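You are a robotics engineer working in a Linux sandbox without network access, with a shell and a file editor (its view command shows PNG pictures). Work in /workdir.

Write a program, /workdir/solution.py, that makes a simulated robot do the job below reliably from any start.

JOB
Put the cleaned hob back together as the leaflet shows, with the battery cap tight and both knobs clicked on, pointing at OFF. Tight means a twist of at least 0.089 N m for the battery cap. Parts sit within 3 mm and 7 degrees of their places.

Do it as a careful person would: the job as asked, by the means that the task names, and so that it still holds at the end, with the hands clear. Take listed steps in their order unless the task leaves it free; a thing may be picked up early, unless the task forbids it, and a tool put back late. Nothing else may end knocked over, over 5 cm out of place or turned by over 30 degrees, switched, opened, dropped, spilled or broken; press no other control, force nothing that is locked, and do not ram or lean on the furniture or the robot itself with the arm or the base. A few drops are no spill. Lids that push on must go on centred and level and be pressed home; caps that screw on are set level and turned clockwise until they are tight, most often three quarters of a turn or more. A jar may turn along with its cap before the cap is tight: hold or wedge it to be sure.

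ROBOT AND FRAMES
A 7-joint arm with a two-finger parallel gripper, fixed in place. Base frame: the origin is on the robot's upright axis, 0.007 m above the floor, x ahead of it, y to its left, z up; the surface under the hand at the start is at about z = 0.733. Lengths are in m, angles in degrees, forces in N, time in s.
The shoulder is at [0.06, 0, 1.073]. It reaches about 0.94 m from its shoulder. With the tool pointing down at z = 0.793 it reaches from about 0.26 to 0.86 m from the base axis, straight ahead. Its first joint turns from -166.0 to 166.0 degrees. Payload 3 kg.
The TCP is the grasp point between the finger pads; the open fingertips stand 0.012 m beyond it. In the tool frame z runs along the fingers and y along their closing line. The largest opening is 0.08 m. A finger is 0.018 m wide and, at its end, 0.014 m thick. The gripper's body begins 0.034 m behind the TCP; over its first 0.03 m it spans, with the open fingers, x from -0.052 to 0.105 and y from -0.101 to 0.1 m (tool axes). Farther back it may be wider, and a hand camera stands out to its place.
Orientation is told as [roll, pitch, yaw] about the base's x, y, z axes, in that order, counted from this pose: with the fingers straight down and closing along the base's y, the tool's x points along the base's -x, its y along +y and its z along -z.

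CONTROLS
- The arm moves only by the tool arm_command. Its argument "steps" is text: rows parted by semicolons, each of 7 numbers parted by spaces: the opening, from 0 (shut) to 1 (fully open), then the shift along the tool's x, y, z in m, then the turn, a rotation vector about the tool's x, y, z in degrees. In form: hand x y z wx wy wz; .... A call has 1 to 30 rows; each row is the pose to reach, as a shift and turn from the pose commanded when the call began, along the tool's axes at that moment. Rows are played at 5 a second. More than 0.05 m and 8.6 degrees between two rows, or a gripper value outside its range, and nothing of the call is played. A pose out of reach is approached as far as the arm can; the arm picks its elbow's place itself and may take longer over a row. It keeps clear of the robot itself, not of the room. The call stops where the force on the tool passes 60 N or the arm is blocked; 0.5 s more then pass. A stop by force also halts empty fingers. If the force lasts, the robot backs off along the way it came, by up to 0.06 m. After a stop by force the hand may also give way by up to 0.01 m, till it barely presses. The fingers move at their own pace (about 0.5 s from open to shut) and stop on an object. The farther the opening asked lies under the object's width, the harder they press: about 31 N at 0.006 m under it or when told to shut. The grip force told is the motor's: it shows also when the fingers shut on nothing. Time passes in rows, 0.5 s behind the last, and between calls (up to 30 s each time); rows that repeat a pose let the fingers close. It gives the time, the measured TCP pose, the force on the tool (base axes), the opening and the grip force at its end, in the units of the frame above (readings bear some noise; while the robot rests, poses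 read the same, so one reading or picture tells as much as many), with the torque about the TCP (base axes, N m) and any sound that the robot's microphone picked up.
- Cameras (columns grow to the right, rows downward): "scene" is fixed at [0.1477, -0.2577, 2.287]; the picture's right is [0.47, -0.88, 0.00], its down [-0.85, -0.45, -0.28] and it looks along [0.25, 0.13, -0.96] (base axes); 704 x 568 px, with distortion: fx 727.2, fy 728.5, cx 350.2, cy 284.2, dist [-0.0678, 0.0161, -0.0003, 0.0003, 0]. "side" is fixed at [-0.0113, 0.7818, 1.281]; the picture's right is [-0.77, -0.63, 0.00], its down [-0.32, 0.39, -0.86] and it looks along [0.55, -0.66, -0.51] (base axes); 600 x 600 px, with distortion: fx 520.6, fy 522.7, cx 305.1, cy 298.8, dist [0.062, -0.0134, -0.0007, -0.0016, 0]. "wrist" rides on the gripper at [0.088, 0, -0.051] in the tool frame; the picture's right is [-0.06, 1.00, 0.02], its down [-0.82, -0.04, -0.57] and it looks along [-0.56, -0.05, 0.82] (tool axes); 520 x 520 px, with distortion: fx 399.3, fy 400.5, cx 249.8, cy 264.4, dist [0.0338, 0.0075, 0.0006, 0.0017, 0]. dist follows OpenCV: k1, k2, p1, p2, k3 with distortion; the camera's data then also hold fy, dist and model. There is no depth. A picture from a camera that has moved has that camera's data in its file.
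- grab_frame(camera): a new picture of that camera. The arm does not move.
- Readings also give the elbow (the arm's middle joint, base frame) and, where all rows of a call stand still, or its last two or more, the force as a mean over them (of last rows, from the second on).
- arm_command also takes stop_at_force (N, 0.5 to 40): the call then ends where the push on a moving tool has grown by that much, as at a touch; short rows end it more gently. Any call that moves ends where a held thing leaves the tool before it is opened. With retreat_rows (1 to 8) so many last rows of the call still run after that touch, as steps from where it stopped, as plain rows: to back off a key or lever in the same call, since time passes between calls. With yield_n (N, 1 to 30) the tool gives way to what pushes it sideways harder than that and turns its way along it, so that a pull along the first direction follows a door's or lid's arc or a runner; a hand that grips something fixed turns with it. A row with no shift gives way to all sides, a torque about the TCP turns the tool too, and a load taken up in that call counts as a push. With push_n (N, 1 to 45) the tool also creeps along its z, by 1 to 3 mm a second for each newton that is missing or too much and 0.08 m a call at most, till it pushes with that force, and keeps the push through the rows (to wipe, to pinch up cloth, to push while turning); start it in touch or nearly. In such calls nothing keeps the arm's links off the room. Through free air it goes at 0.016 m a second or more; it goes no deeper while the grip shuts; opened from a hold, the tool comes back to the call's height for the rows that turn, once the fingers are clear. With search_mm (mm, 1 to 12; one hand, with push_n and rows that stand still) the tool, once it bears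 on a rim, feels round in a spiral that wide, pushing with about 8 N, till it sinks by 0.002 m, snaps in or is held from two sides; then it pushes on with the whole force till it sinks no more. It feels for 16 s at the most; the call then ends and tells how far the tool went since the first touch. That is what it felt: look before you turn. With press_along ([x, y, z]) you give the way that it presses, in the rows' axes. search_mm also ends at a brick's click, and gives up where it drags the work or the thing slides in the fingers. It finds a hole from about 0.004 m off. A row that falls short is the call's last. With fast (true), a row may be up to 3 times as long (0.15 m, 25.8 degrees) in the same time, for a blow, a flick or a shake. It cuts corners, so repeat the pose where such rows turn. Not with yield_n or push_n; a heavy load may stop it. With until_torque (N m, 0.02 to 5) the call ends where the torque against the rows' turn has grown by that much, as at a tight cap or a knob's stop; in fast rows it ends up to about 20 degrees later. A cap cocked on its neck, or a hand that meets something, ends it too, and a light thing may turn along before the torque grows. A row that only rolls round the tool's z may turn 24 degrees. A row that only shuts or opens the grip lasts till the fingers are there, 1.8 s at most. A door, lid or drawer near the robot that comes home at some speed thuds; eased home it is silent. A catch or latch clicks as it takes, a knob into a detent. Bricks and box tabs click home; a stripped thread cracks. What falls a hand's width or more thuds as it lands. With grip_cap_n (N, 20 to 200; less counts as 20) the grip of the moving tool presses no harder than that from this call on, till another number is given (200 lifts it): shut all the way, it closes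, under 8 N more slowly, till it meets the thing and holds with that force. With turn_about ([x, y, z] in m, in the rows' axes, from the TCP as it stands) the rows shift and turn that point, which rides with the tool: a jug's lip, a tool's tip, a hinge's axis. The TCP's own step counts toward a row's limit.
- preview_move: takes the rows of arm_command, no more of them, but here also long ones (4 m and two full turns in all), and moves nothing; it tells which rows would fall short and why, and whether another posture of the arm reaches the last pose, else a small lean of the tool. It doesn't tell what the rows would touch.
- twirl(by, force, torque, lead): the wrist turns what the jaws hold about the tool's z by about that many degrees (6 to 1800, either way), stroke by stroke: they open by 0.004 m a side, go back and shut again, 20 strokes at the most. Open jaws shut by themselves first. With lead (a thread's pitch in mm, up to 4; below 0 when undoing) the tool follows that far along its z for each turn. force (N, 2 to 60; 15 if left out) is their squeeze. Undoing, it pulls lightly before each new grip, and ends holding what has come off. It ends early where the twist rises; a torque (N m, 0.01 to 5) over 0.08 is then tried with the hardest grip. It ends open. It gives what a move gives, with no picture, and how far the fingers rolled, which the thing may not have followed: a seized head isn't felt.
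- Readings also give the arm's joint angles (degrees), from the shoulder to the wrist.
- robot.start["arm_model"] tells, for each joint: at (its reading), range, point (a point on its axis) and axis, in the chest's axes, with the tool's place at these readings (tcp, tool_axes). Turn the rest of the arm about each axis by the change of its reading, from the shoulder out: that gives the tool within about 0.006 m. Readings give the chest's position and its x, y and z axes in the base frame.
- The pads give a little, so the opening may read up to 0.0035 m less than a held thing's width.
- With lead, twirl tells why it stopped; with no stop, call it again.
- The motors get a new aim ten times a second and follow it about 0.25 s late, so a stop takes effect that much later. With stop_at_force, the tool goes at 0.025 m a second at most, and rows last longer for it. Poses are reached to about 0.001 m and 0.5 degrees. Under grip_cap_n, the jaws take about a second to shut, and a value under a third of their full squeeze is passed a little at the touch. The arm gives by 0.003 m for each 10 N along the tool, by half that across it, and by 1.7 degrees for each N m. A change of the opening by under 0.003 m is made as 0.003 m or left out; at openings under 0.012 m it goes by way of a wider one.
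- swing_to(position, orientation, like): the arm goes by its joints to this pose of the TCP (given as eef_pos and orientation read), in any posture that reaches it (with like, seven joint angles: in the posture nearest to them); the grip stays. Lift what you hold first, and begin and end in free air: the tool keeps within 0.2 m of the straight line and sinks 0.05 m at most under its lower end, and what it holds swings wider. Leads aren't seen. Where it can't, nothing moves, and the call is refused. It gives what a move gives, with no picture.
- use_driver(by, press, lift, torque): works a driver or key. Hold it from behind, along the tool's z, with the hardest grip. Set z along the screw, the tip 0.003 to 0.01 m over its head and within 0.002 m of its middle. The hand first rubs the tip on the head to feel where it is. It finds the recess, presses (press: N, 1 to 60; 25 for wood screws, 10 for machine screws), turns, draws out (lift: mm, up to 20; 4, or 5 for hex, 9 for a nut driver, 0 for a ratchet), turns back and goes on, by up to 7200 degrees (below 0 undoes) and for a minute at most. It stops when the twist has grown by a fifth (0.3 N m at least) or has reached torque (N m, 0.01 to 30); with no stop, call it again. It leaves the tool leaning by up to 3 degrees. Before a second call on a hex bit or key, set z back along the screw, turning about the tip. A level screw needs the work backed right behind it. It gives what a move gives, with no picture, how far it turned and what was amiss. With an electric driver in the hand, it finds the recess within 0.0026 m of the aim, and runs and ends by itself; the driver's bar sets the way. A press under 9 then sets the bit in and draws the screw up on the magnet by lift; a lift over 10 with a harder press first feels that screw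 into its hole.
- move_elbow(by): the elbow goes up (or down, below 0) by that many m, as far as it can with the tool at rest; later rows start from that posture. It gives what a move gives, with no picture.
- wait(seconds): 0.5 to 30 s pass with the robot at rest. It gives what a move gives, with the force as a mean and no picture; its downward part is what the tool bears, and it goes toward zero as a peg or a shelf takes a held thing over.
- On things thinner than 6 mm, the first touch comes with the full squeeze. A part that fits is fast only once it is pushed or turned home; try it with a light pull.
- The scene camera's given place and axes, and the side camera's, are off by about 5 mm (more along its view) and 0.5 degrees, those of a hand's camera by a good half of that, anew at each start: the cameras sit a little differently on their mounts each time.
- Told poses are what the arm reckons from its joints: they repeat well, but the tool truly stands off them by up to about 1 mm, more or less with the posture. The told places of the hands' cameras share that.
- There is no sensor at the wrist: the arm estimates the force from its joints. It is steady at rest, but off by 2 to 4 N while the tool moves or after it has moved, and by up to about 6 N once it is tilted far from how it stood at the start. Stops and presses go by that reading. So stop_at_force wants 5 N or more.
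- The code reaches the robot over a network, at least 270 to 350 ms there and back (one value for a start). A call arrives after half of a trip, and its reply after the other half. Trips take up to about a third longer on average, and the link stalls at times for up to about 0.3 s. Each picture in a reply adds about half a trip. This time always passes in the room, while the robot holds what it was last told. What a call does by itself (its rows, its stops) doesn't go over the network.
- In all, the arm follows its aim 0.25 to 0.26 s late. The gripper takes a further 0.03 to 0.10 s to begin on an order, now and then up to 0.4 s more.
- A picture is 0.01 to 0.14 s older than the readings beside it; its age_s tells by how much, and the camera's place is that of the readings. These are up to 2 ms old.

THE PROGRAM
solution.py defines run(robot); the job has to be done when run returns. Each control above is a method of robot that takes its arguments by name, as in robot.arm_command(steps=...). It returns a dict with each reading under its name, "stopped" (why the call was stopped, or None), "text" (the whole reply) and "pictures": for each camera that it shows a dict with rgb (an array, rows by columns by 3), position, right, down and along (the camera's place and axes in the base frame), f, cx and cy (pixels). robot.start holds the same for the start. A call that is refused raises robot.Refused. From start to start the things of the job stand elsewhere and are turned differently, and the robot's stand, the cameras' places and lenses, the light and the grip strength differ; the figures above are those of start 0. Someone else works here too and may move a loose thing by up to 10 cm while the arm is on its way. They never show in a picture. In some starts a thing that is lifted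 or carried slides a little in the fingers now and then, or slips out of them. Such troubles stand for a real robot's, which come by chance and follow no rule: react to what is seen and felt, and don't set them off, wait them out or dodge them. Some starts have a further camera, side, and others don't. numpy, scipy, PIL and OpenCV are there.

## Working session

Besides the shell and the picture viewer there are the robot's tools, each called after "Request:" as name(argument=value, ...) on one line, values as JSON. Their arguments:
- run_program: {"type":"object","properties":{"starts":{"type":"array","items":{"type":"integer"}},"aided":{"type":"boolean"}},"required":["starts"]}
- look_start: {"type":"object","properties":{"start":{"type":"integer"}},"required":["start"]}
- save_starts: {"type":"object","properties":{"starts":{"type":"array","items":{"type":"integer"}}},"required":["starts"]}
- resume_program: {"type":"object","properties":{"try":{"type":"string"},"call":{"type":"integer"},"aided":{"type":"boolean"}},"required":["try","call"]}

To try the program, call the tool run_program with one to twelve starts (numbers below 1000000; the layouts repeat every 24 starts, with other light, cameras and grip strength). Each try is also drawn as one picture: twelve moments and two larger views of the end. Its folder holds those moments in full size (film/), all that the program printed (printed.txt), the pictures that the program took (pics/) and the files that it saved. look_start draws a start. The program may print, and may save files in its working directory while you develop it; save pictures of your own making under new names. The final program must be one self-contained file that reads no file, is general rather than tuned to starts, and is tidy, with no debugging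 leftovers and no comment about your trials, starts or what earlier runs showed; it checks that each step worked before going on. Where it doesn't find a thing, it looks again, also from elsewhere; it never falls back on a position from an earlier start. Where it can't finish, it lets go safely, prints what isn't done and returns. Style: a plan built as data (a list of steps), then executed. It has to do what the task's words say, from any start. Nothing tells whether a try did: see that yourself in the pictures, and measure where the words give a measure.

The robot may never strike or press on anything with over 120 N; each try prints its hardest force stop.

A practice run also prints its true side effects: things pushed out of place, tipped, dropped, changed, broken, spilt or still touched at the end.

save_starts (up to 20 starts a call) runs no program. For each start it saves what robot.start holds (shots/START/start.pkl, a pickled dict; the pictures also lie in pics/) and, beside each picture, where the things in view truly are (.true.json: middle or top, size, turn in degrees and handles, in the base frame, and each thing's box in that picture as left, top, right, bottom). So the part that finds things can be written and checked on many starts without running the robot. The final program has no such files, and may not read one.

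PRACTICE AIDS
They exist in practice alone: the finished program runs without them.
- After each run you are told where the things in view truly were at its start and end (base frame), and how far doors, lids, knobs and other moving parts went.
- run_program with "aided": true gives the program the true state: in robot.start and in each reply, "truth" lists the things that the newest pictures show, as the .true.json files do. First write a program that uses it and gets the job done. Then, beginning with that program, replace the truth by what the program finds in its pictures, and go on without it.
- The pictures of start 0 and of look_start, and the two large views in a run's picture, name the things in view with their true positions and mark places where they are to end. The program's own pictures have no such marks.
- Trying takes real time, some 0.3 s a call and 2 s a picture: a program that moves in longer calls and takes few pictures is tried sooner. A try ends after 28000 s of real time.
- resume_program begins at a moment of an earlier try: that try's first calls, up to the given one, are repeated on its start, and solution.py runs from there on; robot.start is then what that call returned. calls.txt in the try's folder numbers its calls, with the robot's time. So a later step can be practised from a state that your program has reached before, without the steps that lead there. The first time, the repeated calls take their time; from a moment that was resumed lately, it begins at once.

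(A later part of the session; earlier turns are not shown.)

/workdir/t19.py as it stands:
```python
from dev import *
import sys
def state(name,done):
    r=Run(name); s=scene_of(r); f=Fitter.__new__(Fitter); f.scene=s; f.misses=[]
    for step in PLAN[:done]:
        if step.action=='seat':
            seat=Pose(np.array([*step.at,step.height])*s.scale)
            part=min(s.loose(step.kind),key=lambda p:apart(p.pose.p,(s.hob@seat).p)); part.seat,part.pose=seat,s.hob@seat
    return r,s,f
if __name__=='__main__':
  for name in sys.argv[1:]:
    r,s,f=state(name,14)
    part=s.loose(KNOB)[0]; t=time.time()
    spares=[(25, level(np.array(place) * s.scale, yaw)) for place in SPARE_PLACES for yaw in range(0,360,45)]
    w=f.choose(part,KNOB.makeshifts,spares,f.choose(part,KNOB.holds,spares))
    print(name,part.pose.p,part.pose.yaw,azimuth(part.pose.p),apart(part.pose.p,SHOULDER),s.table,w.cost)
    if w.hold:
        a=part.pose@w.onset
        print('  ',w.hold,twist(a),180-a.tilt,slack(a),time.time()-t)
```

View /workdir/v/show.png

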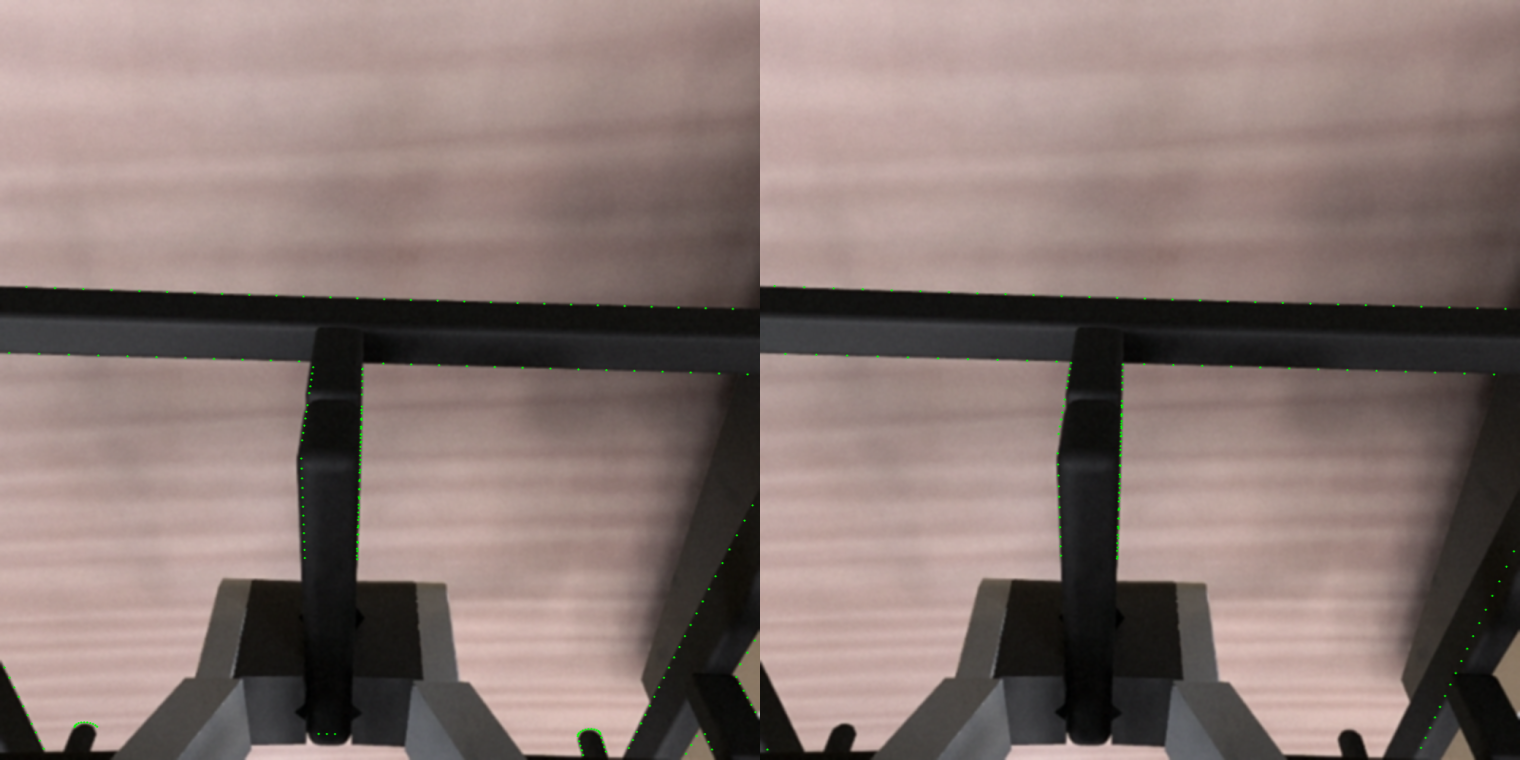

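```bash
cd /workdir && grep -n "def \|^class " src/job.py | head -100 && wc -l src/*.py | tail -20
```

```text
19:class Grip:
22:    def __init__(self, part, hold, tool, scale):
29:    def swivelled(self, by):
34:    def holding(self, opening):
37:    def hull(self, creep):
41:    def follow(self, view):
54:    def descent(self, place):
72:class Fitter:
75:    def __init__(self, robot, plan):
83:    def undone(self):
87:    def go(self, *goals, **options):
91:    def doubt(self, tool):
95:    def choose(self, part, holds, places, best=NO_WAY):
118:    def astride(self, room, hold, pose, yaw, pitch):
128:    def choose_righting(self, part):
157:    def choose_snatch(self, part, spot):
177:    def pinch(self, part, way):
189:        def look_closely(spread, search=0):
214:    def let_go(self, hold):
221:    def feel_grip(self):
225:    def check_grip(self):
232:    def bring_over(self, place):
239:    def lower(self, place, feel=False):
251:    def fetch(self, part, way):
264:    def carry(self, part, way):
277:    def set_down(self, resting=False):
286:    def put_back(self):
293:    def recover(self):
303:    def make_room(self, part):
319:    def inspect(self, part, place):
339:    def sits(self, part, place):
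346:    def attempt(self, step):
361:    def survey(self, step):
365:    def review(self, step):
373:    def nearest(self, kind, seat):
385:    def choose_seating(self, part, seat):
397:    def seat(self, step):
407:    def advance(self, part, seat):
423:    def seated(self, step):
427:    def stroke(self, grip, start):
442:    def tighten(self, step):
455:    def clicked(self):
459:    def push(self, direction, done, farthest):
470:    def press(self, step):
492:class Step:
498:    def place(self, scale):
501:    def __str__(self):
521:def run(robot):
   172 src/arm.py
    25 src/arm0.py
    25 src/base0.py
   317 src/collect.py
    68 src/dbg.py
   170 src/find.py
   162 src/fit.py
   258 src/geo.py
    14 src/head.py
    15 src/hobmodel.py
   530 src/job.py
   206 src/parts.py
    19 src/res.py
   124 src/room.py
   280 src/scene.py
     8 src/x1.py
    39 src/x2.py
    22 src/x3.py
    19 src/x4.py
  2473 total
```

```bash
cd /workdir && cat t35.py && echo ------- && cat t33.py
```

```text
from t19 import *
ims=[]
for name,n in (('050_start2414',574),):
    r=Run(name); s=scene_of(r); v=s.from_tool(r.view(n))
    for spread,d in (([.5,.7,.5],Pose()),([2,.7,2,0,2],Pose([.0004,.0012,-.0058],turn('y',-2.7)))):
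        f=max((best_fit([v],SUPPORT.layers,Pose(g.p+d.p,d.R@g.R),s.scale,spread) for h in SUPPORT.holds for g in [h.tool(s.scale,0,0).inverse()]),key=lambda f:f.support)
        print(f.support,f.pose.p*1e3,f.points)
        ims.append(draw(v,traced(v,SUPPORT.layers,f.pose,s.scale)[1],z=2,crop=False))
mont(ims,'v/show.png',2,760)
-------
from t19 import *
r=Run('048_start2410'); s=scene_of(r)
print(len(glob.glob(r.d+'/pics/*wrist.png')),len(r.files),list(r.files)[:5])
n0=[int(l.split()[0]) for l in open(r.d+'/calls.txt') if 'grab_frame' in l]
fs=sorted(glob.glob(r.d+'/pics/*wrist.png'),key=lambda f:int(f.split('/')[-1].split('_')[0]))
n0=[n-511 for n in n0 if n>511] if max(n0)>511 else n0
r.files=dict(zip(n0[::-1],fs[::-1]))
L=open(r.d+'/log.txt').read(); print(re.findall(r'\[\d+\] WAY.*',L))
ims=[]
for n in [int(x) for x in re.findall(r'\[(\d+)\] HELD',L)][::2]:
    v=s.from_tool(r.view(n)); res=[]
    for hold in SUPPORT.holds:
        held=hold.tool(s.scale,0,0).inverse()
        for a in range(0,25,2):
            g=PADS@Pose(R=turn('y',-a*np.sign(held.p[0])))@PADS.inverse()@held
            f=best_fit([v],SUPPORT.layers,g,s.scale,[1,.7,1,0,0],0)
            res.append((f.support,a,hold.at,(f.pose.p-g.p)*1e3,f))
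    b=max(res,key=lambda x:x[0]); print(n,b[1:4],[round(float(x[0]),2) for x in res if x[2]==b[2]])
    ims.append(draw(v,traced(v,SUPPORT.layers,b[4].pose,s.scale)[1],z=2,crop=False))
mont([ims[0],ims[-3]],'v/show.png',2,700)
```

```bash
cd /workdir && sed -n 1,72p src/job.py && cat src/fit.py
```

```text
# ---------------------------------------------------------------- handling the parts

ATTEMPTS = 16
PITCHES = sorted(range(50, -31, -5), key=abs)
TURNS = range(0, 360, 15)
HOVER = 0.09
SHUT = 0.0008
TOUCH = 7
HEAVY = 7.5
NUDGES = [(0, 0), (0, 0), (1.2, 0), (-1.2, 0), (0, 1.2), (0, -1.2), (2.2, 0), (-2.2, 0)]
TIGHT = 0.2
STROKE, TWIST_HOLD = 80, Hold(30, 5, spare=3.5)
HARDEST_PUSH = 48

Way = collections.namedtuple("Way", "cost hold onset grasp place", defaults=[None] * 4)
NO_WAY = Way(1000)


class Grip:
    """A part in the fingers; held is its pose in the tool frame."""

    def __init__(self, part, hold, tool, scale):
        self.part, self.kind, self.hold, self.scale = part, part.kind, hold, scale
        self.held = tool.inverse() @ part.pose
        self.upright = self.held.R[:, 2]
        self.sag_axis = -np.sign([*hold.at[::-1], 0])
        self.held = self.swivelled(self.kind.droop * self.sag_axis)

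    def swivelled(self, by):
        """held, turned between the pads by a rotation vector in degrees."""
        pivot = Pose(self.hold.pivot / 1000 * UP)
        return pivot @ Pose(R=rotvec(np.radians(by))) @ pivot.inverse() @ self.held

    def holding(self, opening):
        return opening > SHUT and abs(opening / self.scale - self.hold.width) < self.hold.slop

    def hull(self, creep):
        """Points around the part, as it lies and as it would after sagging by so many more degrees."""
        return np.vstack([self.swivelled(by * self.sag_axis)(self.kind.hull * self.scale) for by in {0, creep}])

    def follow(self, view):
        """Corrects held by a view; a slide or a tilt is believed only where it fits clearly better."""
        kind, held = self.kind, self.held
        guesses = [(0, held, [0.5, 0.7, 0.5], 0), (0.1, held, [4, 0.7, 4], 45), (0.2, held, [4, 0.7, 4, 0, 8], 45)]
        if kind.droop:
            guesses = [(0, held, [4, 1, 4, 4, 6], 45)]
        if kind.legs:
            guesses += [(0.12, self.swivelled(by * self.sag_axis), [2, 0.7, 2, 0, 2], 0) for by in range(-10, 37, 2)]
        fits = [(doubt, best_fit([view], kind.layers, pose, self.scale, *how)) for doubt, pose, *how in guesses]
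        _, found = max(fits, key=lambda pair: pair[1].support - pair[0])
        if found.support > 0.45:
            self.held = found.pose

    def descent(self, place):
        """Tool poses that lead from where the part can first meet something down to a place.

        A part that sags is levelled by its seat; if it has legs, it rocks down on the lower pair.
        """
        kind, entry = self.kind, (self.kind.entry * self.scale + 0.003) * UP
        sag = Rotation.align_vectors(self.held.R[:, 2], self.upright)[0].as_rotvec(degrees=True)
        levelled = place @ self.swivelled(-sag).inverse()
        if kind.droop:
            return [levelled.shifted((place.p - (levelled @ self.held).p) * [1, 1, 0] + entry), levelled]
        poses = [place @ self.held.inverse()]
        if kind.legs and sag @ self.sag_axis > 4:
            toe = -kind.legs * self.scale * unit(self.held.inverse().p * [1, 1, 0])
            poses = [levelled.shifted(place(toe) - levelled(self.swivelled(-share * sag)(toe)))
                     for share in np.linspace(0, 1, 4)]
        return [poses[0].shifted(entry), *poses]


class Fitter:
# ---------------------------------------------------------------- fitting shapes to pictures

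def traced(view, layers, pose, scale):
    """The visible outline points of a shape's layers, with their pixels and picture normals."""
    eye = pose.inverse()(view.pose.p) / scale
    found = []
    for layer in layers:
        points, out = outline(layer, eye)
        others = [solid for other in layers if other is not layer for solid in other]
        clear = ~hidden(others, eye, points + 0.1 * out, far=0.996)
        found.append((points[clear], out[clear]))
    points, out = map(np.vstack, zip(*found))
    pixels = view.project(pose(points * scale))
    normals = unit(view.project(pose((points + 0.1 * out) * scale)) - pixels)
    shown = view.sees(pose(points * scale), scale)
    return points[shown], pixels[shown], normals[shown]


def grain(image):
    """Edge directions as complex numbers at twice their angle, about 1 long at a clear edge."""
    logs = np.log(image + 12)
    slope = cv2.Sobel(logs, -1, 1, 0, scale=1 / 8) + 1j * cv2.Sobel(logs, -1, 0, 1, scale=1 / 8)
    doubled = (slope ** 2).sum(2)
    return doubled / (np.abs(doubled) + 0.07 ** 2)


def best_shift(view, pixels, normals, reach):
    """The shift in pixels that lays an outline best on the picture's edges."""
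    field = np.pad(grain(view.smooth), reach)
    total = np.zeros((2 * reach + 1,) * 2)
    for (u, v), (nx, ny) in zip(np.rint(pixels).astype(int), normals):
        total += (field[v:v + 2 * reach + 1, u:u + 2 * reach + 1] * complex(nx, -ny) ** 2).real
    return np.array(np.unravel_index(cv2.GaussianBlur(total, (0, 0), 1).argmax(), total.shape))[::-1] - reach


WIDE, NARROW = (6, 4, 3, 2, 2), (2, 2, 2)

Fit = collections.namedtuple("Fit", "pose scale mount support points latest")


def fit(views, layers, pose, scale, spread, search=0, mount=None, reaches=WIDE):
    """Fits a shape's outline to the views.

    spread tells how far these may be off: position (3, mm), turn (3, degrees), and then, if
    given, size (percent) and the camera's mount (3 mm, 3 degrees). Those at 0 are held.
    reaches tells for each round how many pixels from the outline an edge is looked for.
    The result's support is the share of the outline that lies on an edge; latest is that of the last view.
    """
    spread = np.pad(np.array(spread, float), (0, 13 - len(spread)))
    free = spread > 0

    def state(x):
        change = np.zeros(13)
        change[free] = x * spread[free]
        return (Pose(pose.p + change[:3] / 1000, rotvec(np.radians(change[3:6])) @ pose.R),
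                scale * (1 + change[6] / 100),
                mount and mount @ Pose(change[7:10] / 1000, rotvec(np.radians(change[10:]))))

    def misses(x, matches):
        where, size, fix = state(x)
        return np.concatenate([((view.project(where(points * size), fix and view.told @ fix) - edges)
                                * normals).sum(1) for view, points, edges, normals, _ in matches])

    x = np.zeros(free.sum())
    for round_, reach in enumerate(reaches):
        where, size, fix = state(x)
        matches = []
        for view in views:
            if fix:
                view.pose = view.told @ fix
            points, pixels, normals = traced(view, layers, where, size)
            if len(points) < 12:
                continue
            if search and round_ == 0:
                pixels = pixels + best_shift(view, pixels, normals, search)
            offsets, contrast = view.find_edges(pixels, normals, reach)
            matches.append((view, points, pixels + offsets[:, None] * normals, normals, contrast))
        if not matches:
            return Fit(pose, scale, mount, 0.0, 0, 0.0)
        contrast = np.concatenate([match[-1] for match in matches])
        weights = np.clip((contrast - 5) / 30, 0, 1)

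        def residuals(x):
            off = misses(x, matches) / (reach / 4)
            return np.r_[0.5 * weights * np.sign(off) * np.sqrt(np.log1p(off ** 2)), x]

        x = least_squares(residuals, x, max_nfev=12).x
    met = (np.abs(misses(x, matches)) < 1.0) & (contrast > 12)
    return Fit(*state(x), met.mean(), len(met), met[-len(matches[-1][1]):].mean())


def best_fit(views, layers, pose, scale, spread, search=0):
    """The best of the fits from the pose itself and of those that first search so many pixels around."""
    return max((fit(views, layers, pose, scale, spread, pixels, reaches=reaches)
                for pixels in {0, search} for reaches in (WIDE, NARROW)),
               key=lambda result: result.support)


# ---------------------------------------------------------------- finding the hob

class Grid:
    """Square cells over a level patch; rows run along y and columns along x."""

    def __init__(self, low, high, cell):
        self.low, self.cell = np.array(low[:2], float), cell
        self.xy = np.stack(np.meshgrid(*(np.arange(low[k], high[k], cell) for k in (0, 1))), -1)
        self.shape = self.xy.shape[:2]

    def index(self, points):
        column, row = np.moveaxis(np.rint((points[..., :2] - self.low) / self.cell).astype(int), -1, 0)
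        return row.clip(0, self.shape[0] - 1), column.clip(0, self.shape[1] - 1)

    def picture(self, view, z):
        """The view laid out on the height z: the window that it covers, its colours, the cells it shows."""
        corners = view.on_level(np.array([[0, 0], [0, 1], [1, 0], [1, 1]]) * view.free.shape[::-1], z)
        rows, columns = (np.arange(k.min(), k.max() + 1) for k in self.index(corners))
        nodes = np.stack(np.meshgrid(*(np.arange(k[0] - 4.5, k[-1] + 12, 8) for k in (columns, rows))), -1)
        pixels = view.project(np.dstack([self.low + nodes * self.cell, np.full(nodes.shape[:2], z)]))
        pixels = cv2.resize(pixels.astype(np.float32), None, fx=8, fy=8)[8:8 + len(rows), 8:8 + len(columns)]
        return (np.s_[rows[0]:rows[-1] + 1, columns[0]:columns[-1] + 1], view.colours(pixels),
                cv2.remap(view.free, pixels, None, cv2.INTER_NEAREST) > 0)


def peaks(score, least, spacing, most):
    rows, columns = np.nonzero((score == ndimage.maximum_filter(score, spacing)) & (score > least))
    best = np.argsort(-score[rows, columns])[:most]
    return rows[best], columns[best]


def dark_spots(view, z):
    """Where the view shows dark round spots of a socket's size, taken to lie at the height z."""
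    middle = view.on_level(view.middle, z)
    grid = Grid(middle - 0.36, middle + 0.36, 0.001)
    window, image, shown = grid.picture(view, z)
    light = cv2.GaussianBlur(np.log(image.mean(2) + 10), (0, 0), 1.0)

    def toward(angle, radius):
        return np.roll(light, (round(radius * np.sin(angle)), round(radius * np.cos(angle))), (0, 1))

    score = np.min([toward(a, 14) - toward(a, 7) for a in np.radians(np.arange(0, 360, 30))], axis=0)
    return grid.xy[window][peaks(score * shown, 0.2, 21, 14)] @ [1, 1j]


def find_hob(views):
    """The hob's rough pose and scale, from the pattern of its sockets and battery tube."""
    pattern = np.array([*SOCKETS, BATTERY_TUBE]) @ [1, 1j]
    spots = [dark_spots(view, USUAL_PLATE_HEIGHT) for view in views]
    pooled = np.concatenate(spots)
    best = None
    for a, b in (pair for seen in spots for pair in itertools.combinations(seen, 2)):
        for m, n in itertools.permutations(pattern, 2):
            factor = (a - b) / (m - n)
            if abs(m - n) < 120 or not 0.00085 < abs(factor) < 0.00112:
                continue
            origin = a - factor * m
            off = np.abs(origin + factor * pattern[:, None] - pooled)
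            met = off.min(1) < 0.012
            score = met.sum() + 0.1 * np.exp(-(off / 0.008) ** 2).sum()
            if met[-1] and met.sum() >= 7 and (best is None or score > best[0]):
                yaw = np.degrees(np.angle(factor))
                best = score, level([origin.real, origin.imag, USUAL_PLATE_HEIGHT], yaw), abs(factor)
    return best and best[1:]
```

```bash
cd /workdir && sed -n 72,530p src/job.py
```

```text
class Fitter:
    """Carries out the steps of the plan."""

    def __init__(self, robot, plan):
        self.arm, self.plan = Arm(robot), plan
        self.scene = Scene(self.arm, [step.kind for step in plan if step.action == "seat"])
        self.grip = None
        self.misses = []
        self.attempts = collections.Counter()
        self.done = {}      # the steps that were seen to have worked, each with its part

    def undone(self):
        """The steps that haven't worked yet, or whose parts have been lost since."""
        return [step for step in self.plan if step not in self.done or self.done[step] not in [None, *self.scene.parts]]

    def go(self, *goals, **options):
        if not self.arm.move(*goals, **options):
            raise Setback(f"the arm stopped: {self.arm.reading['stopped'] or 'out of reach'}")

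    def doubt(self, tool):
        """A cost for a tool pose like one with which the part in question has failed to get to its place."""
        return 30 * sum(np.trace(tool.R.T @ miss.R) > 2.8 and apart(tool.p, miss.p) < 0.03 for miss in self.misses)

    def choose(self, part, holds, places, best=NO_WAY):
        """The easiest way to take a part to one of the places: (extra cost, pose in the hob's frame)."""
        scene, kind, room = self.scene, part.kind, self.scene.room(part)
        for pitch, hold in itertools.product(PITCHES, holds):
            base = hold.cost + 0.6 * abs(pitch) + 100 * (abs(pitch) < hold.pitch)
            if base >= best.cost or not hold.fits(scene.scale) or pitch < -10 - part.pose.tilt:
                continue
            taking, leaving, arrivals = hold.taking(scene.scale), hold.leaving(scene.scale), {}
            for yaw in hold.yaws:
                onset, grasp = hold.onset(scene.scale, yaw, pitch), hold.tool(scene.scale, yaw, pitch)
                tool = part.pose @ onset
                slant = abs(tool.R[2, 1] - onset.R[2, 1])
                cost = base + 100 * slant + room.cost(tool, taking) + self.doubt(tool)
                for (extra, place), turned in itertools.product(places, range(0, 360, kind.period or 15)):
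                    if cost + extra < best.cost:
                        key, turned_place = (place, (yaw + turned) % 360), place @ level((0, 0, 0), turned)
                        if key not in arrivals:
                            arrival = scene.hob @ turned_place @ grasp
                            arrivals[key] = room.cost(arrival, leaving) + self.doubt(arrival)
                        if cost + extra + arrivals[key] < best.cost:
                            best = Way(cost + extra + arrivals[key], hold, onset, grasp, turned_place)
        return best

    def astride(self, room, hold, pose, yaw, pitch):
        """The tool pose that pinches a fallen part, as deep as the ground allows, and its cost."""
        scale = self.scene.scale
        tips = hold.taking(scale)
        lowest_tip = Pose((-0.009 * np.clip(pitch / 40, -1, 1), 0, 0.012))
        spot = pose(hold.tips * scale * UP) + turn("z", yaw) @ [*hold.at, -10] * scale
        tool = Pose(spot, facing(yaw, pitch)) @ lowest_tip.inverse()
        tool = tool.shifted(np.clip(room.overlap(tool(tips), 0) + 0.001, 0, 0.008) * UP)
        return tool, room.cost(tool, tips) + hold.cost + self.doubt(tool)

    def choose_righting(self, part):
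        """The easiest way to stand a fallen part up, or to turn it halfway there.

        It ends at the plate's edge, which the camera can dip past.
        """
        scene, kind, tilt, best = self.scene, part.kind, part.pose.tilt, NO_WAY
        room, hold = scene.room(part), kind.waist_hold
        tips = hold.leaving(scene.scale)
        for pitch, by in itertools.product((50, 40, 30, 15, 0, -15), range(0, 360, 20 if tilt > 170 else 180)):
            yaw = heading(part.pose.R[:, 2]) + by
            tool, cost = self.astride(room, hold, part.pose, yaw, pitch)
            if cost >= best.cost or not hold.fits(scene.scale):
                continue
            grasp, toward_top = part.pose.inverse() @ tool, yaw if tilt > 170 else yaw - by
            for (rank, lean), spare, turned in itertools.product(enumerate(kind.leans), SPARE_PLACES, TURNS):
                axes = turn("zyz", [-toward_top, lean - tilt, turned]) @ part.pose.R
                place = Pose(np.array(spare) * scene.scale, axes) @ Pose(-kind.middle * scene.scale)
                dip = 180 - (place @ grasp).tilt
                total = cost + 10 * rank + 0.6 * dip + 80 * (lean >= 90)
                if total >= best.cost or dip > 61 or lean > tilt - 20:
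                    continue
                lowest = min(place(kind.edges * scene.scale)[:, 2].min(), (place @ grasp)(tips)[:, 2].min() - 0.0005)
                place = place.shifted(-lowest * UP)
                arrival = scene.hob @ place @ grasp
                total += room.cost(arrival, tips) + self.doubt(arrival)
                if total < best.cost:
                    best = Way(total, hold, grasp, grasp, place)
        return best

    def choose_snatch(self, part, spot):
        """The easiest way to take a fallen part anyhow, and to lay it at a spot so that it can be stood up there."""
        scene, kind, room = self.scene, part.kind, self.scene.room(part)
        edges, lie = (kind.edges - kind.middle) @ part.pose.R.T, heading(part.pose.R[:, 2])
        laid = Pose(spot - edges[:, 2].min() * scene.scale * UP, part.pose.R) @ Pose(-kind.middle * scene.scale)
        pinches = []
        for by, pitch, back in itertools.product(TURNS, (0, 15, 25, 32, 40, 50), (0, 4, 7, 10)):
            width = 2 * np.abs(edges @ turn("z", lie + by)[:, 1]).max()
            hold = Hold(width, kind.height / 2, 4, at=(back, 0), slop=width,
                        cost=abs(wrap(by, 180)) / 3 + 0.3 * pitch + 0.7 * back ** 2)
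            if hold.fits(scene.scale):
                pinches.append((*self.astride(room, hold, part.pose, lie + by, pitch), hold))
        ways = [NO_WAY]
        for (tool, cost, hold), by in itertools.product(sorted(pinches, key=lambda pinch: pinch[1])[:4], TURNS):
            place, grasp = swung(laid, spot, by), part.pose.inverse() @ tool
            _, next_cost = self.astride(room, kind.waist_hold, place, lie + by, 50)
            total = cost + room.cost(place @ grasp, np.zeros((1, 3))) + next_cost / 2
            ways.append(Way(total, hold, grasp, grasp, scene.hob.inverse() @ place))
        return min(ways, key=lambda way: way.cost)

    def pinch(self, part, way):
        """Looks closely at a part, lowers the fingers around it and shuts them."""
        arm, scene, kind, hold, onset = self.arm, self.scene, part.kind, way.hold, way.onset
        if way is NO_WAY:
            scene.lose(part, part.pose.p)
            raise Setback(f"the hand can't get at the {kind.name}")
        askew = np.array([0, 0, 1.5, 2, 2, 0]) * (part.pose.tilt > 0.1)
        tool, views = part.pose @ onset, []
        self.misses.append(tool)
        tips = tool(np.vstack(fingers(FULL_GAP)))[:, 2].min()
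        clear = (part.pose(kind.hull * scene.scale)[:, 2].max() - tips + 0.008) * UP

        def look_closely(spread, search=0):
            views.append(scene.look())
            if not scene.measure(part, views, spread + askew, search):
                scene.lose(part, part.pose.p)
                raise Setback(f"the {kind.name} is no longer where it was")
            return part.pose @ onset

        if not scene.approach(tool.shifted(HOVER * UP)):
            raise Setback(f"the hand didn't get over the {kind.name}")
        if apart(tool.p, look_closely([5, 5, 0, 0, 0, 4], search=20).p) > 0.006:
            raise Setback(f"the {kind.name} has shifted")
        scene.confirm(scene.neighbours(part), views)
        arm.grip(hold.gap(scene.scale))
        self.go((part.pose @ onset).shifted(clear + 0.012 * UP), step=0.01, stop_at_force=TOUCH + 2)
        tool = look_closely([2, 2, 0.7, 0, 0, 3])
        self.go(tool.shifted(clear), step=0.005)
        arm.move(tool, step=0.002, stop_at_force=TOUCH)
        if arm.pose.p[2] - tool.p[2] > 0.0015:
            raise Setback(f"the fingers met something beside the {kind.name}")
        grip = Grip(part, hold, arm.pose @ onset.inverse() @ way.grasp, scene.scale)
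        if not grip.holding(arm.grip(0)):
            arm.grip(hold.gap(scene.scale))
            raise Setback(f"the fingers missed the {kind.name}")
        return grip

    def let_go(self, hold):
        arm, self.grip = self.arm, None
        arm.grip(max(hold.gap(self.scene.scale, 3), 0.014))
        over = arm.aim.shifted(HOVER * UP)
        arm.move(arm.aim.shifted(0.025 * UP), step=0.006)
        arm.move(over)

    def feel_grip(self):
        if not self.grip.holding(self.arm.opening):
            raise Setback(f"the {self.grip.kind.name} has slipped out of the fingers")

    def check_grip(self):
        """Looks at how the part lies in the fingers; gives the view of what lies around it."""
        self.feel_grip()
        grip, view = self.grip, self.scene.look()
        grip.follow(self.scene.from_tool(view))
        return view.past([(grip.kind.solids, self.arm.pose @ grip.held)])

    def bring_over(self, place):
        """Carries the part to over a place in the base frame."""
        arm, grip = self.arm, self.grip
        over = grip.descent(place)[0].shifted(0.035 * UP)
        load = grip.hull(creep=15 if grip.kind.legs and arm.force[2] < -HEAVY else 0)
        self.go(*self.scene.room(grip.part).route(arm.aim, over, arm.opening, load), step=0.03)

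    def lower(self, place, feel=False):
        """Lowers the part till it touches; tells whether it got to a place in the base frame."""
        arm, grip = self.arm, self.grip
        entry, *rocking, goal = grip.descent(place)
        self.go(entry, step=0.01)
        step, touch = (0.002, TOUCH + 4) if grip.kind.droop or rocking else (0.001, TOUCH)
        arm.move(*rocking, goal, step=step, stop_at_force=touch)
        if feel and arm.pose.p[2] - goal.p[2] > 0.004:
            arm.play([arm.aim] * 3, push_n=8, search_mm=3)
            arm.aim = arm.pose
        return arm.pose.p[2] - goal.p[2] < 0.0028 + grip.kind.sink * grip.scale / 2

    def fetch(self, part, way):
        """Takes a part and carries it to over the way's place."""
        self.grip = self.pinch(part, way)
        place = self.scene.hob @ way.place
        self.misses.append(place @ way.grasp)
        self.arm.sounds.clear()
        self.go(self.arm.aim.shifted(0.02 * UP), step=0.007)
        self.feel_grip()
        if part.kind.legs:
            self.go(self.arm.aim.shifted(0.05 * UP), step=0.012)
            self.check_grip()
        self.bring_over(place)

    def carry(self, part, way):
        """Takes a part to the way's place and feels it into its seat."""
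        arm, scene = self.arm, self.scene
        self.fetch(part, way)
        over = arm.aim
        for count, nudge in enumerate(NUDGES):
            scene.track_hob([self.check_grip()])
            place = (scene.hob @ way.place).shifted(turn("z", over.yaw) @ [*nudge, 0] / 1000)
            if self.lower(place, feel=part.kind.snug and count > 1):
                return self.let_go(way.hold)
            self.go(arm.aim.at_height(over.p[2]), step=0.01)
        raise Setback(f"the {part.kind.name} doesn't go into its seat")

    def set_down(self, resting=False):
        """Sets whatever is held down beneath the hand, and looks how the part lies."""
        arm, grip = self.arm, self.grip
        if arm.opening > SHUT and not resting:
            arm.move(arm.aim.at_height(self.scene.table), step=0.002, stop_at_force=TOUCH)
        beneath = (arm.pose @ grip.held).p
        self.let_go(grip.hold)
        self.scene.lose(grip.part, beneath)

    def put_back(self):
        """Returns the held part to where it came from; tells whether it rests there."""
        with contextlib.suppress(Setback):
            self.bring_over(self.grip.part.pose)
            self.check_grip()
            return self.lower(self.grip.part.pose)

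    def recover(self):
        """After a setback: sets down what is still held, and frees the hand."""
        arm, grip = self.arm, self.grip
        if grip:
            held = grip.holding(arm.call("wait", seconds=1)["opening"])
            self.set_down(resting=held and not any(grip.hold.skew) and self.put_back())
        else:
            arm.grip(arm.opening + 0.008)
            arm.move(arm.aim.shifted(0.05 * UP), step=0.01)

    def make_room(self, part):
        """Moves a part to an open place, or else a loose neighbour of it; tells whether it could."""
        scene = self.scene
        spot, space = scene.clearing()
        for other in sorted(scene.parts, key=lambda other: apart(other.pose.p, part.pose.p)):
            kind, radius = other.kind, other.kind.radius * scene.scale
            if other.seat or radius > space or apart(other.pose.p, part.pose.p) > radius + 0.12:
                continue
            places = [(0, scene.hob.inverse() @ level(spot, yaw)) for yaw in range(0, kind.period or 1, 45)]
            way = self.choose_snatch(other, spot) if other.fallen else self.choose(other, kind.holds, places)
            if way is not NO_WAY:
                self.fetch(other, way)
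                self.set_down()
                return True
        return False

    def inspect(self, part, place):
        """Looks at a part from two sides; tells whether it sits at a place in the hob's frame."""
        arm, scene, kind = self.arm, self.scene, part.kind
        arm.grip(FULL_GAP)
        views = [scene.look()]
        part.pose = scene.hob @ place
        turns = [twist(arm.aim) + by for by in (-75, 75) if abs(twist(arm.aim) + by - TWIST_MIDDLE) < 130]
        side = max((scene.station(part.pose.p, facing(azimuth(part.pose.p) + turned), 0.17 + kind.radius / 1000)
                    for turned in turns), key=slack)
        side = within_reach(side.at_height(max(side.p[2], scene.plate + 0.1)))
        arm.move(*scene.room().route(arm.aim, side, FULL_GAP))
        views.append(scene.look())
        scene.track_hob(views)
        part.pose = turned_to_mark(views, kind, part.pose, scene.scale) if kind is KNOB else part.pose
        if not scene.measure(part, views, [3, 3, 3, 4, 4, 4], search=20) or scene.overturned(part, views):
            scene.lose(part, part.pose.p)
            return False
        part.pose = scene.settled(part.pose) if place.p[2] == 0 and kind.small else part.pose
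        return self.sits(part, place)

    def sits(self, part, place):
        kind, off = part.kind, (self.scene.hob @ place).inverse() @ part.pose
        seen = (kind.height - min(kind.height / 2, 10)) * self.scene.scale * UP
        shift = off(seen) - seen
        return (np.hypot(*shift[:2]) < 0.0023 and -0.0042 < shift[2] < 0.002 and off.tilt < 4.5
                and abs(wrap(off.yaw, kind.period or 1)) < 7 - 40 / kind.radius)

    def attempt(self, step):
        """Has one go at a step."""
        if self.attempts[step] == ATTEMPTS:
            raise Impasse(f"too many attempts to {step}")
        try:
            if self.scene.hob_lost:
                self.scene.locate_hob()
            getattr(self, step.action)(step)
        except Setback as setback:
            print(f"Setback: {setback}.")
            self.done = {past: part for past, part in self.done.items() if past.action != "review"}
            with contextlib.suppress(Setback):
                self.recover()
        self.attempts[step] += 1

    def survey(self, step):
        self.scene.survey(shift=wrap(7 * self.attempts[step], 30))
        self.done[step] = None

    def review(self, step):
        """Looks whether the burners' parts, which only rest on each other, are still in place."""
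        scene = self.scene
        views = scene.look_around(scene.hob.p)
        scene.track_hob(views)
        scene.confirm(scene.stack(LEFT_BURNER) + scene.stack(RIGHT_BURNER), views)
        self.done[step] = None

    def nearest(self, kind, seat):
        """The loose part that is nearest to a seat; it is looked for if none is known."""
        scene = self.scene
        for shift in (4, -9, 13):
            if not scene.loose(kind):
                scene.search_seat(kind, seat)
            if not scene.loose(kind):
                scene.search_all(kind, shift)
        if not scene.loose(kind):
            raise Impasse(f"the {kind.name} is nowhere in sight")
        return min(scene.loose(kind), key=lambda part: apart(part.pose.p, seat.p))

    def choose_seating(self, part, seat):
        """The easiest way to take a part to its seat, or to a spare place on the plate where it can be gripped anew."""
        scene, kind = self.scene, part.kind
        if part.fallen:
            return self.choose_righting(part)
        astray = (scene.stack(seat.p / scene.scale)[-1].seat.p - seat.p) * [1, 1, 0] if kind.nests else 0
        places = [(0, seat.shifted(0.7 * astray + kind.sink * scene.scale * UP))]
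        regrip = kind.small and (part.pose.p[2] < scene.plate - 0.02 or part.pose.tilt > 10)
        spares = [(25, level(np.array(place) * scene.scale, yaw)) for place in SPARE_PLACES
                  for yaw in range(0, kind.period or 1, 45) if regrip]
        return self.choose(part, kind.makeshifts, spares, self.choose(part, kind.holds, places + spares))

    def seat(self, step):
        """Takes a loose part one move nearer to its seat; the step is done once it is seen to sit there."""
        scene, kind, seat = self.scene, step.kind, step.place(self.scene.scale)
        part = self.nearest(kind, scene.hob @ seat)
        if self.sits(part, seat) or self.advance(part, seat):
            found = scene.hob.inverse() @ part.pose
            part.seat = level(found.p, found.yaw).at_height(seat.p[2])
            self.misses.clear()
            self.done[step] = part

    def advance(self, part, seat):
        """Seats a part, or else stands it up, moves it to a spare place or makes room; tells whether it sits."""
        way = self.choose_seating(part, seat)
        if way is NO_WAY and self.make_room(part):
            return False
        self.carry(part, way)
        if part.fallen:
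            self.scene.lose(part, (self.scene.hob @ way.place).p)
            return False
        if apart(way.place.p, seat.p) > 0.01:
            self.inspect(part, way.place)
            return False
        if not self.inspect(part, Pose(seat.p, way.place.R)):
            raise Setback(f"the {part.kind.name} doesn't sit right")
        return True

    def seated(self, step):
        """The part that the step before has seated."""
        return self.done[self.plan[self.plan.index(step) - 1]]

    def stroke(self, grip, start):
        """Turns the cap clockwise and goes back with open fingers; gives the twist that the cap bore."""
        arm, axis = self.arm, grip.part.pose.p
        arm.grip(0)
        turning = [swung(start, axis, -by).shifted(-0.001 * UP) for by in np.linspace(0, STROKE, 27)]
        if not arm.play(turning, until_torque=1.5 * TIGHT):
            arm.play([swung(arm.aim, axis, -1.5)] * 2)
        if not grip.holding(arm.opening):
            raise Setback("the fingers have slid off the battery cap")
        held = arm.reading["moment"][2]
        arm.grip(grip.hold.gap(grip.scale))
        borne = held - arm.reading["moment"][2]
        self.go(start)
        return borne

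    def tighten(self, step):
        """Turns the battery cap until it has borne a firm twist twice running."""
        part, home = self.seated(step), step.place(self.scene.scale)
        part.pose = level(part.pose.p)
        grasp = TWIST_HOLD.tool(self.scene.scale, azimuth(part.pose.p) + STROKE / 2, 25)
        grip = self.pinch(part, Way(0, TWIST_HOLD, grasp, grasp))
        twists = (self.stroke(grip, part.pose @ grasp) for _ in range(24))
        tight = any(min(pair) > TIGHT for pair in itertools.pairwise(twists))
        self.let_go(grip.hold)
        if not (self.inspect(part, home) and tight):
            raise Setback("the battery cap is not tight")
        self.done[step] = part

    def clicked(self):
        """Whether the knob was last heard to snap on, rather than to pop off."""
        return [sound for sound in self.arm.sounds if sound in ("snap", "pop")][-1:] == ["snap"]

    def push(self, direction, done, farthest):
        """Pushes (-1) or pulls (1) a little harder call by call, giving way sideways, so the hob stays put."""
        arm = self.arm
        start, rest, push = arm.pose, arm.force, np.zeros(3)
        for _ in range(18):
            if done() or abs(push[2]) > HARDEST_PUSH or abs(arm.pose.p[2] - start.p[2]) > farthest:
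                break
            arm.play([arm.aim.shifted([push[0] / 1e4, push[1] / 1e4, 0.0015 * direction])] * 2)
            push = arm.force - rest
        arm.move(arm.pose, step=0.003)

    def press(self, step):
        """Points a knob at OFF and pushes it until it clicks. One that sits fast but askew is pulled loose first."""
        arm, scene = self.arm, self.scene
        part, home = self.seated(step), step.place(scene.scale)
        part.pose = level(part.pose.p, part.pose.yaw)
        grip = self.pinch(part, self.choose(part, FIN_HOLDS, [(0, home)]))
        askew = wrap(part.pose.yaw - scene.hob.yaw)
        if abs(askew) > (3 if self.clicked() else 1.5):
            aimed = Pose(arm.aim.p, turn("z", -askew) @ arm.aim.R)
            self.push(1, lambda: not self.clicked(), 0.003)
            if not self.clicked():
                arm.move(aimed.shifted(0.002 * UP), aimed, step=0.001, stop_at_force=TOUCH)
        self.push(-1, self.clicked, 0.008)
        self.let_go(grip.hold)
        if not (self.inspect(part, home) and self.clicked()):
            raise Setback("the knob has not clicked on pointing at OFF")
        self.done[step] = part


# ---------------------------------------------------------------- the plan

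@dataclasses.dataclass(eq=False)
class Step:
    action: str
    kind: Kind = None
    at: tuple = None        # where on the hob, and how high over its plate, the part belongs
    height: float = 0

    def place(self, scale):
        return Pose(np.array([*self.at, self.height]) * scale)

    def __str__(self):
        return f"{self.action} the {self.kind.name if self.kind else 'work'}"


PLAN = [
    Step("survey"),
    Step("seat", WIDE_BOWL, LEFT_BURNER, 0), Step("seat", NARROW_BOWL, RIGHT_BURNER, 0),
    Step("seat", LARGE_HEAD, LEFT_BURNER, 5.5), Step("seat", SMALL_HEAD, RIGHT_BURNER, 5.5),
    Step("seat", LARGE_RING, LEFT_BURNER, 20), Step("seat", SMALL_RING, RIGHT_BURNER, 20),
    Step("seat", LARGE_CAP, LEFT_BURNER, 25), Step("seat", SMALL_CAP, RIGHT_BURNER, 25),
    Step("seat", BATTERY, BATTERY_TUBE, -30),
    Step("seat", BATTERY_CAP, BATTERY_TUBE, 4.6), Step("tighten", BATTERY_CAP, BATTERY_TUBE, 1.7),
    Step("seat", KNOB, LEFT_SPINDLE, 3.3), Step("press", KNOB, LEFT_SPINDLE, 2),
    Step("seat", KNOB, RIGHT_SPINDLE, 3.3), Step("press", KNOB, RIGHT_SPINDLE, 2),
    Step("review"),
    Step("seat", SUPPORT, LEFT_BURNER, 0), Step("seat", SUPPORT, RIGHT_BURNER, 0),
    Step("review"),
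]


def run(robot):
    fitter = Fitter(robot, PLAN)
    try:
        while fitter.undone():
            fitter.attempt(fitter.undone()[0])
        print("The hob is back together.")
    except Impasse as impasse:
        print(f"Stopping: {impasse}. Not done: {', '.join(map(str, fitter.undone()))}.")
    with contextlib.suppress(Setback):
        fitter.scene.rise()
```

```bash
cd /workdir && cat t19.py | head -60; grep -n "HELD" src/dbg.py; grep -n "def apart" -A3 src/geo.py; grep -n "SUPPORT" src/parts.py; ls runs 2>/dev/null | tail -3; ls -d */ | head -30; grep -h "HELD\|WAY" $(ls -d */050_start2414)/log.txt | tail -22 | cut -c1-200
```

```text
from dev import *
import sys
def state(name,done):
    r=Run(name); s=scene_of(r); f=Fitter.__new__(Fitter); f.scene=s; f.misses=[]
    for step in PLAN[:done]:
        if step.action=='seat':
            seat=Pose(np.array([*step.at,step.height])*s.scale)
            part=min(s.loose(step.kind),key=lambda p:apart(p.pose.p,(s.hob@seat).p)); part.seat,part.pose=seat,s.hob@seat
    return r,s,f
if __name__=='__main__':
  for name in sys.argv[1:]:
    r,s,f=state(name,14)
    part=s.loose(KNOB)[0]; t=time.time()
    spares=[(25, level(np.array(place) * s.scale, yaw)) for place in SPARE_PLACES for yaw in range(0,360,45)]
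    w=f.choose(part,KNOB.makeshifts,spares,f.choose(part,KNOB.holds,spares))
    print(name,part.pose.p,part.pose.yaw,azimuth(part.pose.p),apart(part.pose.p,SHOULDER),s.table,w.cost)
    if w.hold:
        a=part.pose@w.onset
        print('  ',w.hold,twist(a),180-a.tilt,slack(a),time.time()-t)
46:    _log('HELD', self.kind.name, (self.held.p - h.p) * 1e3, Rotation.from_matrix(self.held.R @ h.R.T).as_rotvec(degrees=True)); return r
31:def apart(a, b):
32-    """Level distance between two points."""
33-    return float(np.hypot(a[0] - b[0], a[1] - b[1]))
34-
206:BATTERY, BATTERY_CAP, KNOB, SUPPORT = battery(), battery_cap(), knob(), support()
050_start2421
050_start2422
050_start2423
pics/
runs/
shots/
src/
src_018/
src_020/
src_036/
src_038/
src_043/
src_045/
src_046/
src_050/
start0/
v/
[437] HELD knob [0.2 0.5 0.3] [0. 0. 0.]
[471] WAY knob [ 496.  -463.7  747.3] cost 17 width 33 lean 25>25 twist -66->-67 slack 122 cpu 0.7 [ 105.  -108.     3.3] 
[486] HELD knob [0.3 0.3 0.1] [0. 0. 0.]
[490] HELD knob [ 0.  0. -0.] [0. 0. 0.]
[494] HELD knob [ 0.  0. -0.] [0. 0. 0.]
[537] WAY pan support [424.  310.8 747.3] cost 0 width 6 lean 0>0 twist 42->71 slack 211 cpu 0.4 [-105.   40.    0.] 
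[550] HELD pan support [0.1 0.3 0.4] [0. 0. 0.]
[552] HELD pan support [ 0.  0. -0.] [0. 0. 0.]
[561] WAY pan support [ 354.  -383.7  747.3] cost 0 width 6 lean 0>0 twist 44->17 slack 159 cpu 0.5 [105.  40.   0.] 
[574] HELD pan support [ 0.4  1.2 -5.8] [ 0.  -2.7  0. ]
[576] HELD pan support [ 0. -0. -0.] [0. 0. 0.]
[580] HELD pan support [ 0.1 -0.  -0.1] [0. 0. 0.]
[584] HELD pan support [ 0.1 -0.  -0.1] [0. 0. 0.]
[588] HELD pan support [ 0.1 -0.  -0.2] [0. 0. 0.]
[592] HELD pan support [ 0.1  0.1 -0.2] [0. 0. 0.]
[596] HELD pan support [-0.1 -0.1  0.2] [0. 0. 0.]
[600] HELD pan support [ 0.1  0.1 -0.2] [0. 0. 0.]
[604] HELD pan support [ 0.  -0.   0.1] [0. 0. 0.]
[610] HELD pan support [-0.2  0.   0.2] [0. 0. 0.]
[636] WAY pan support [ 358.3 -386.1  747.3] cost 0 width 6 lean 0>0 twist 38->14 slack 222 cpu 0.5 [105.  40.   0.] 
[649] HELD pan support [-0.3  0.7  0.3] [0. 0. 0.]
[651] HELD pan support [ 0.1 -0.  -0.1] [0. 0. 0.]
```

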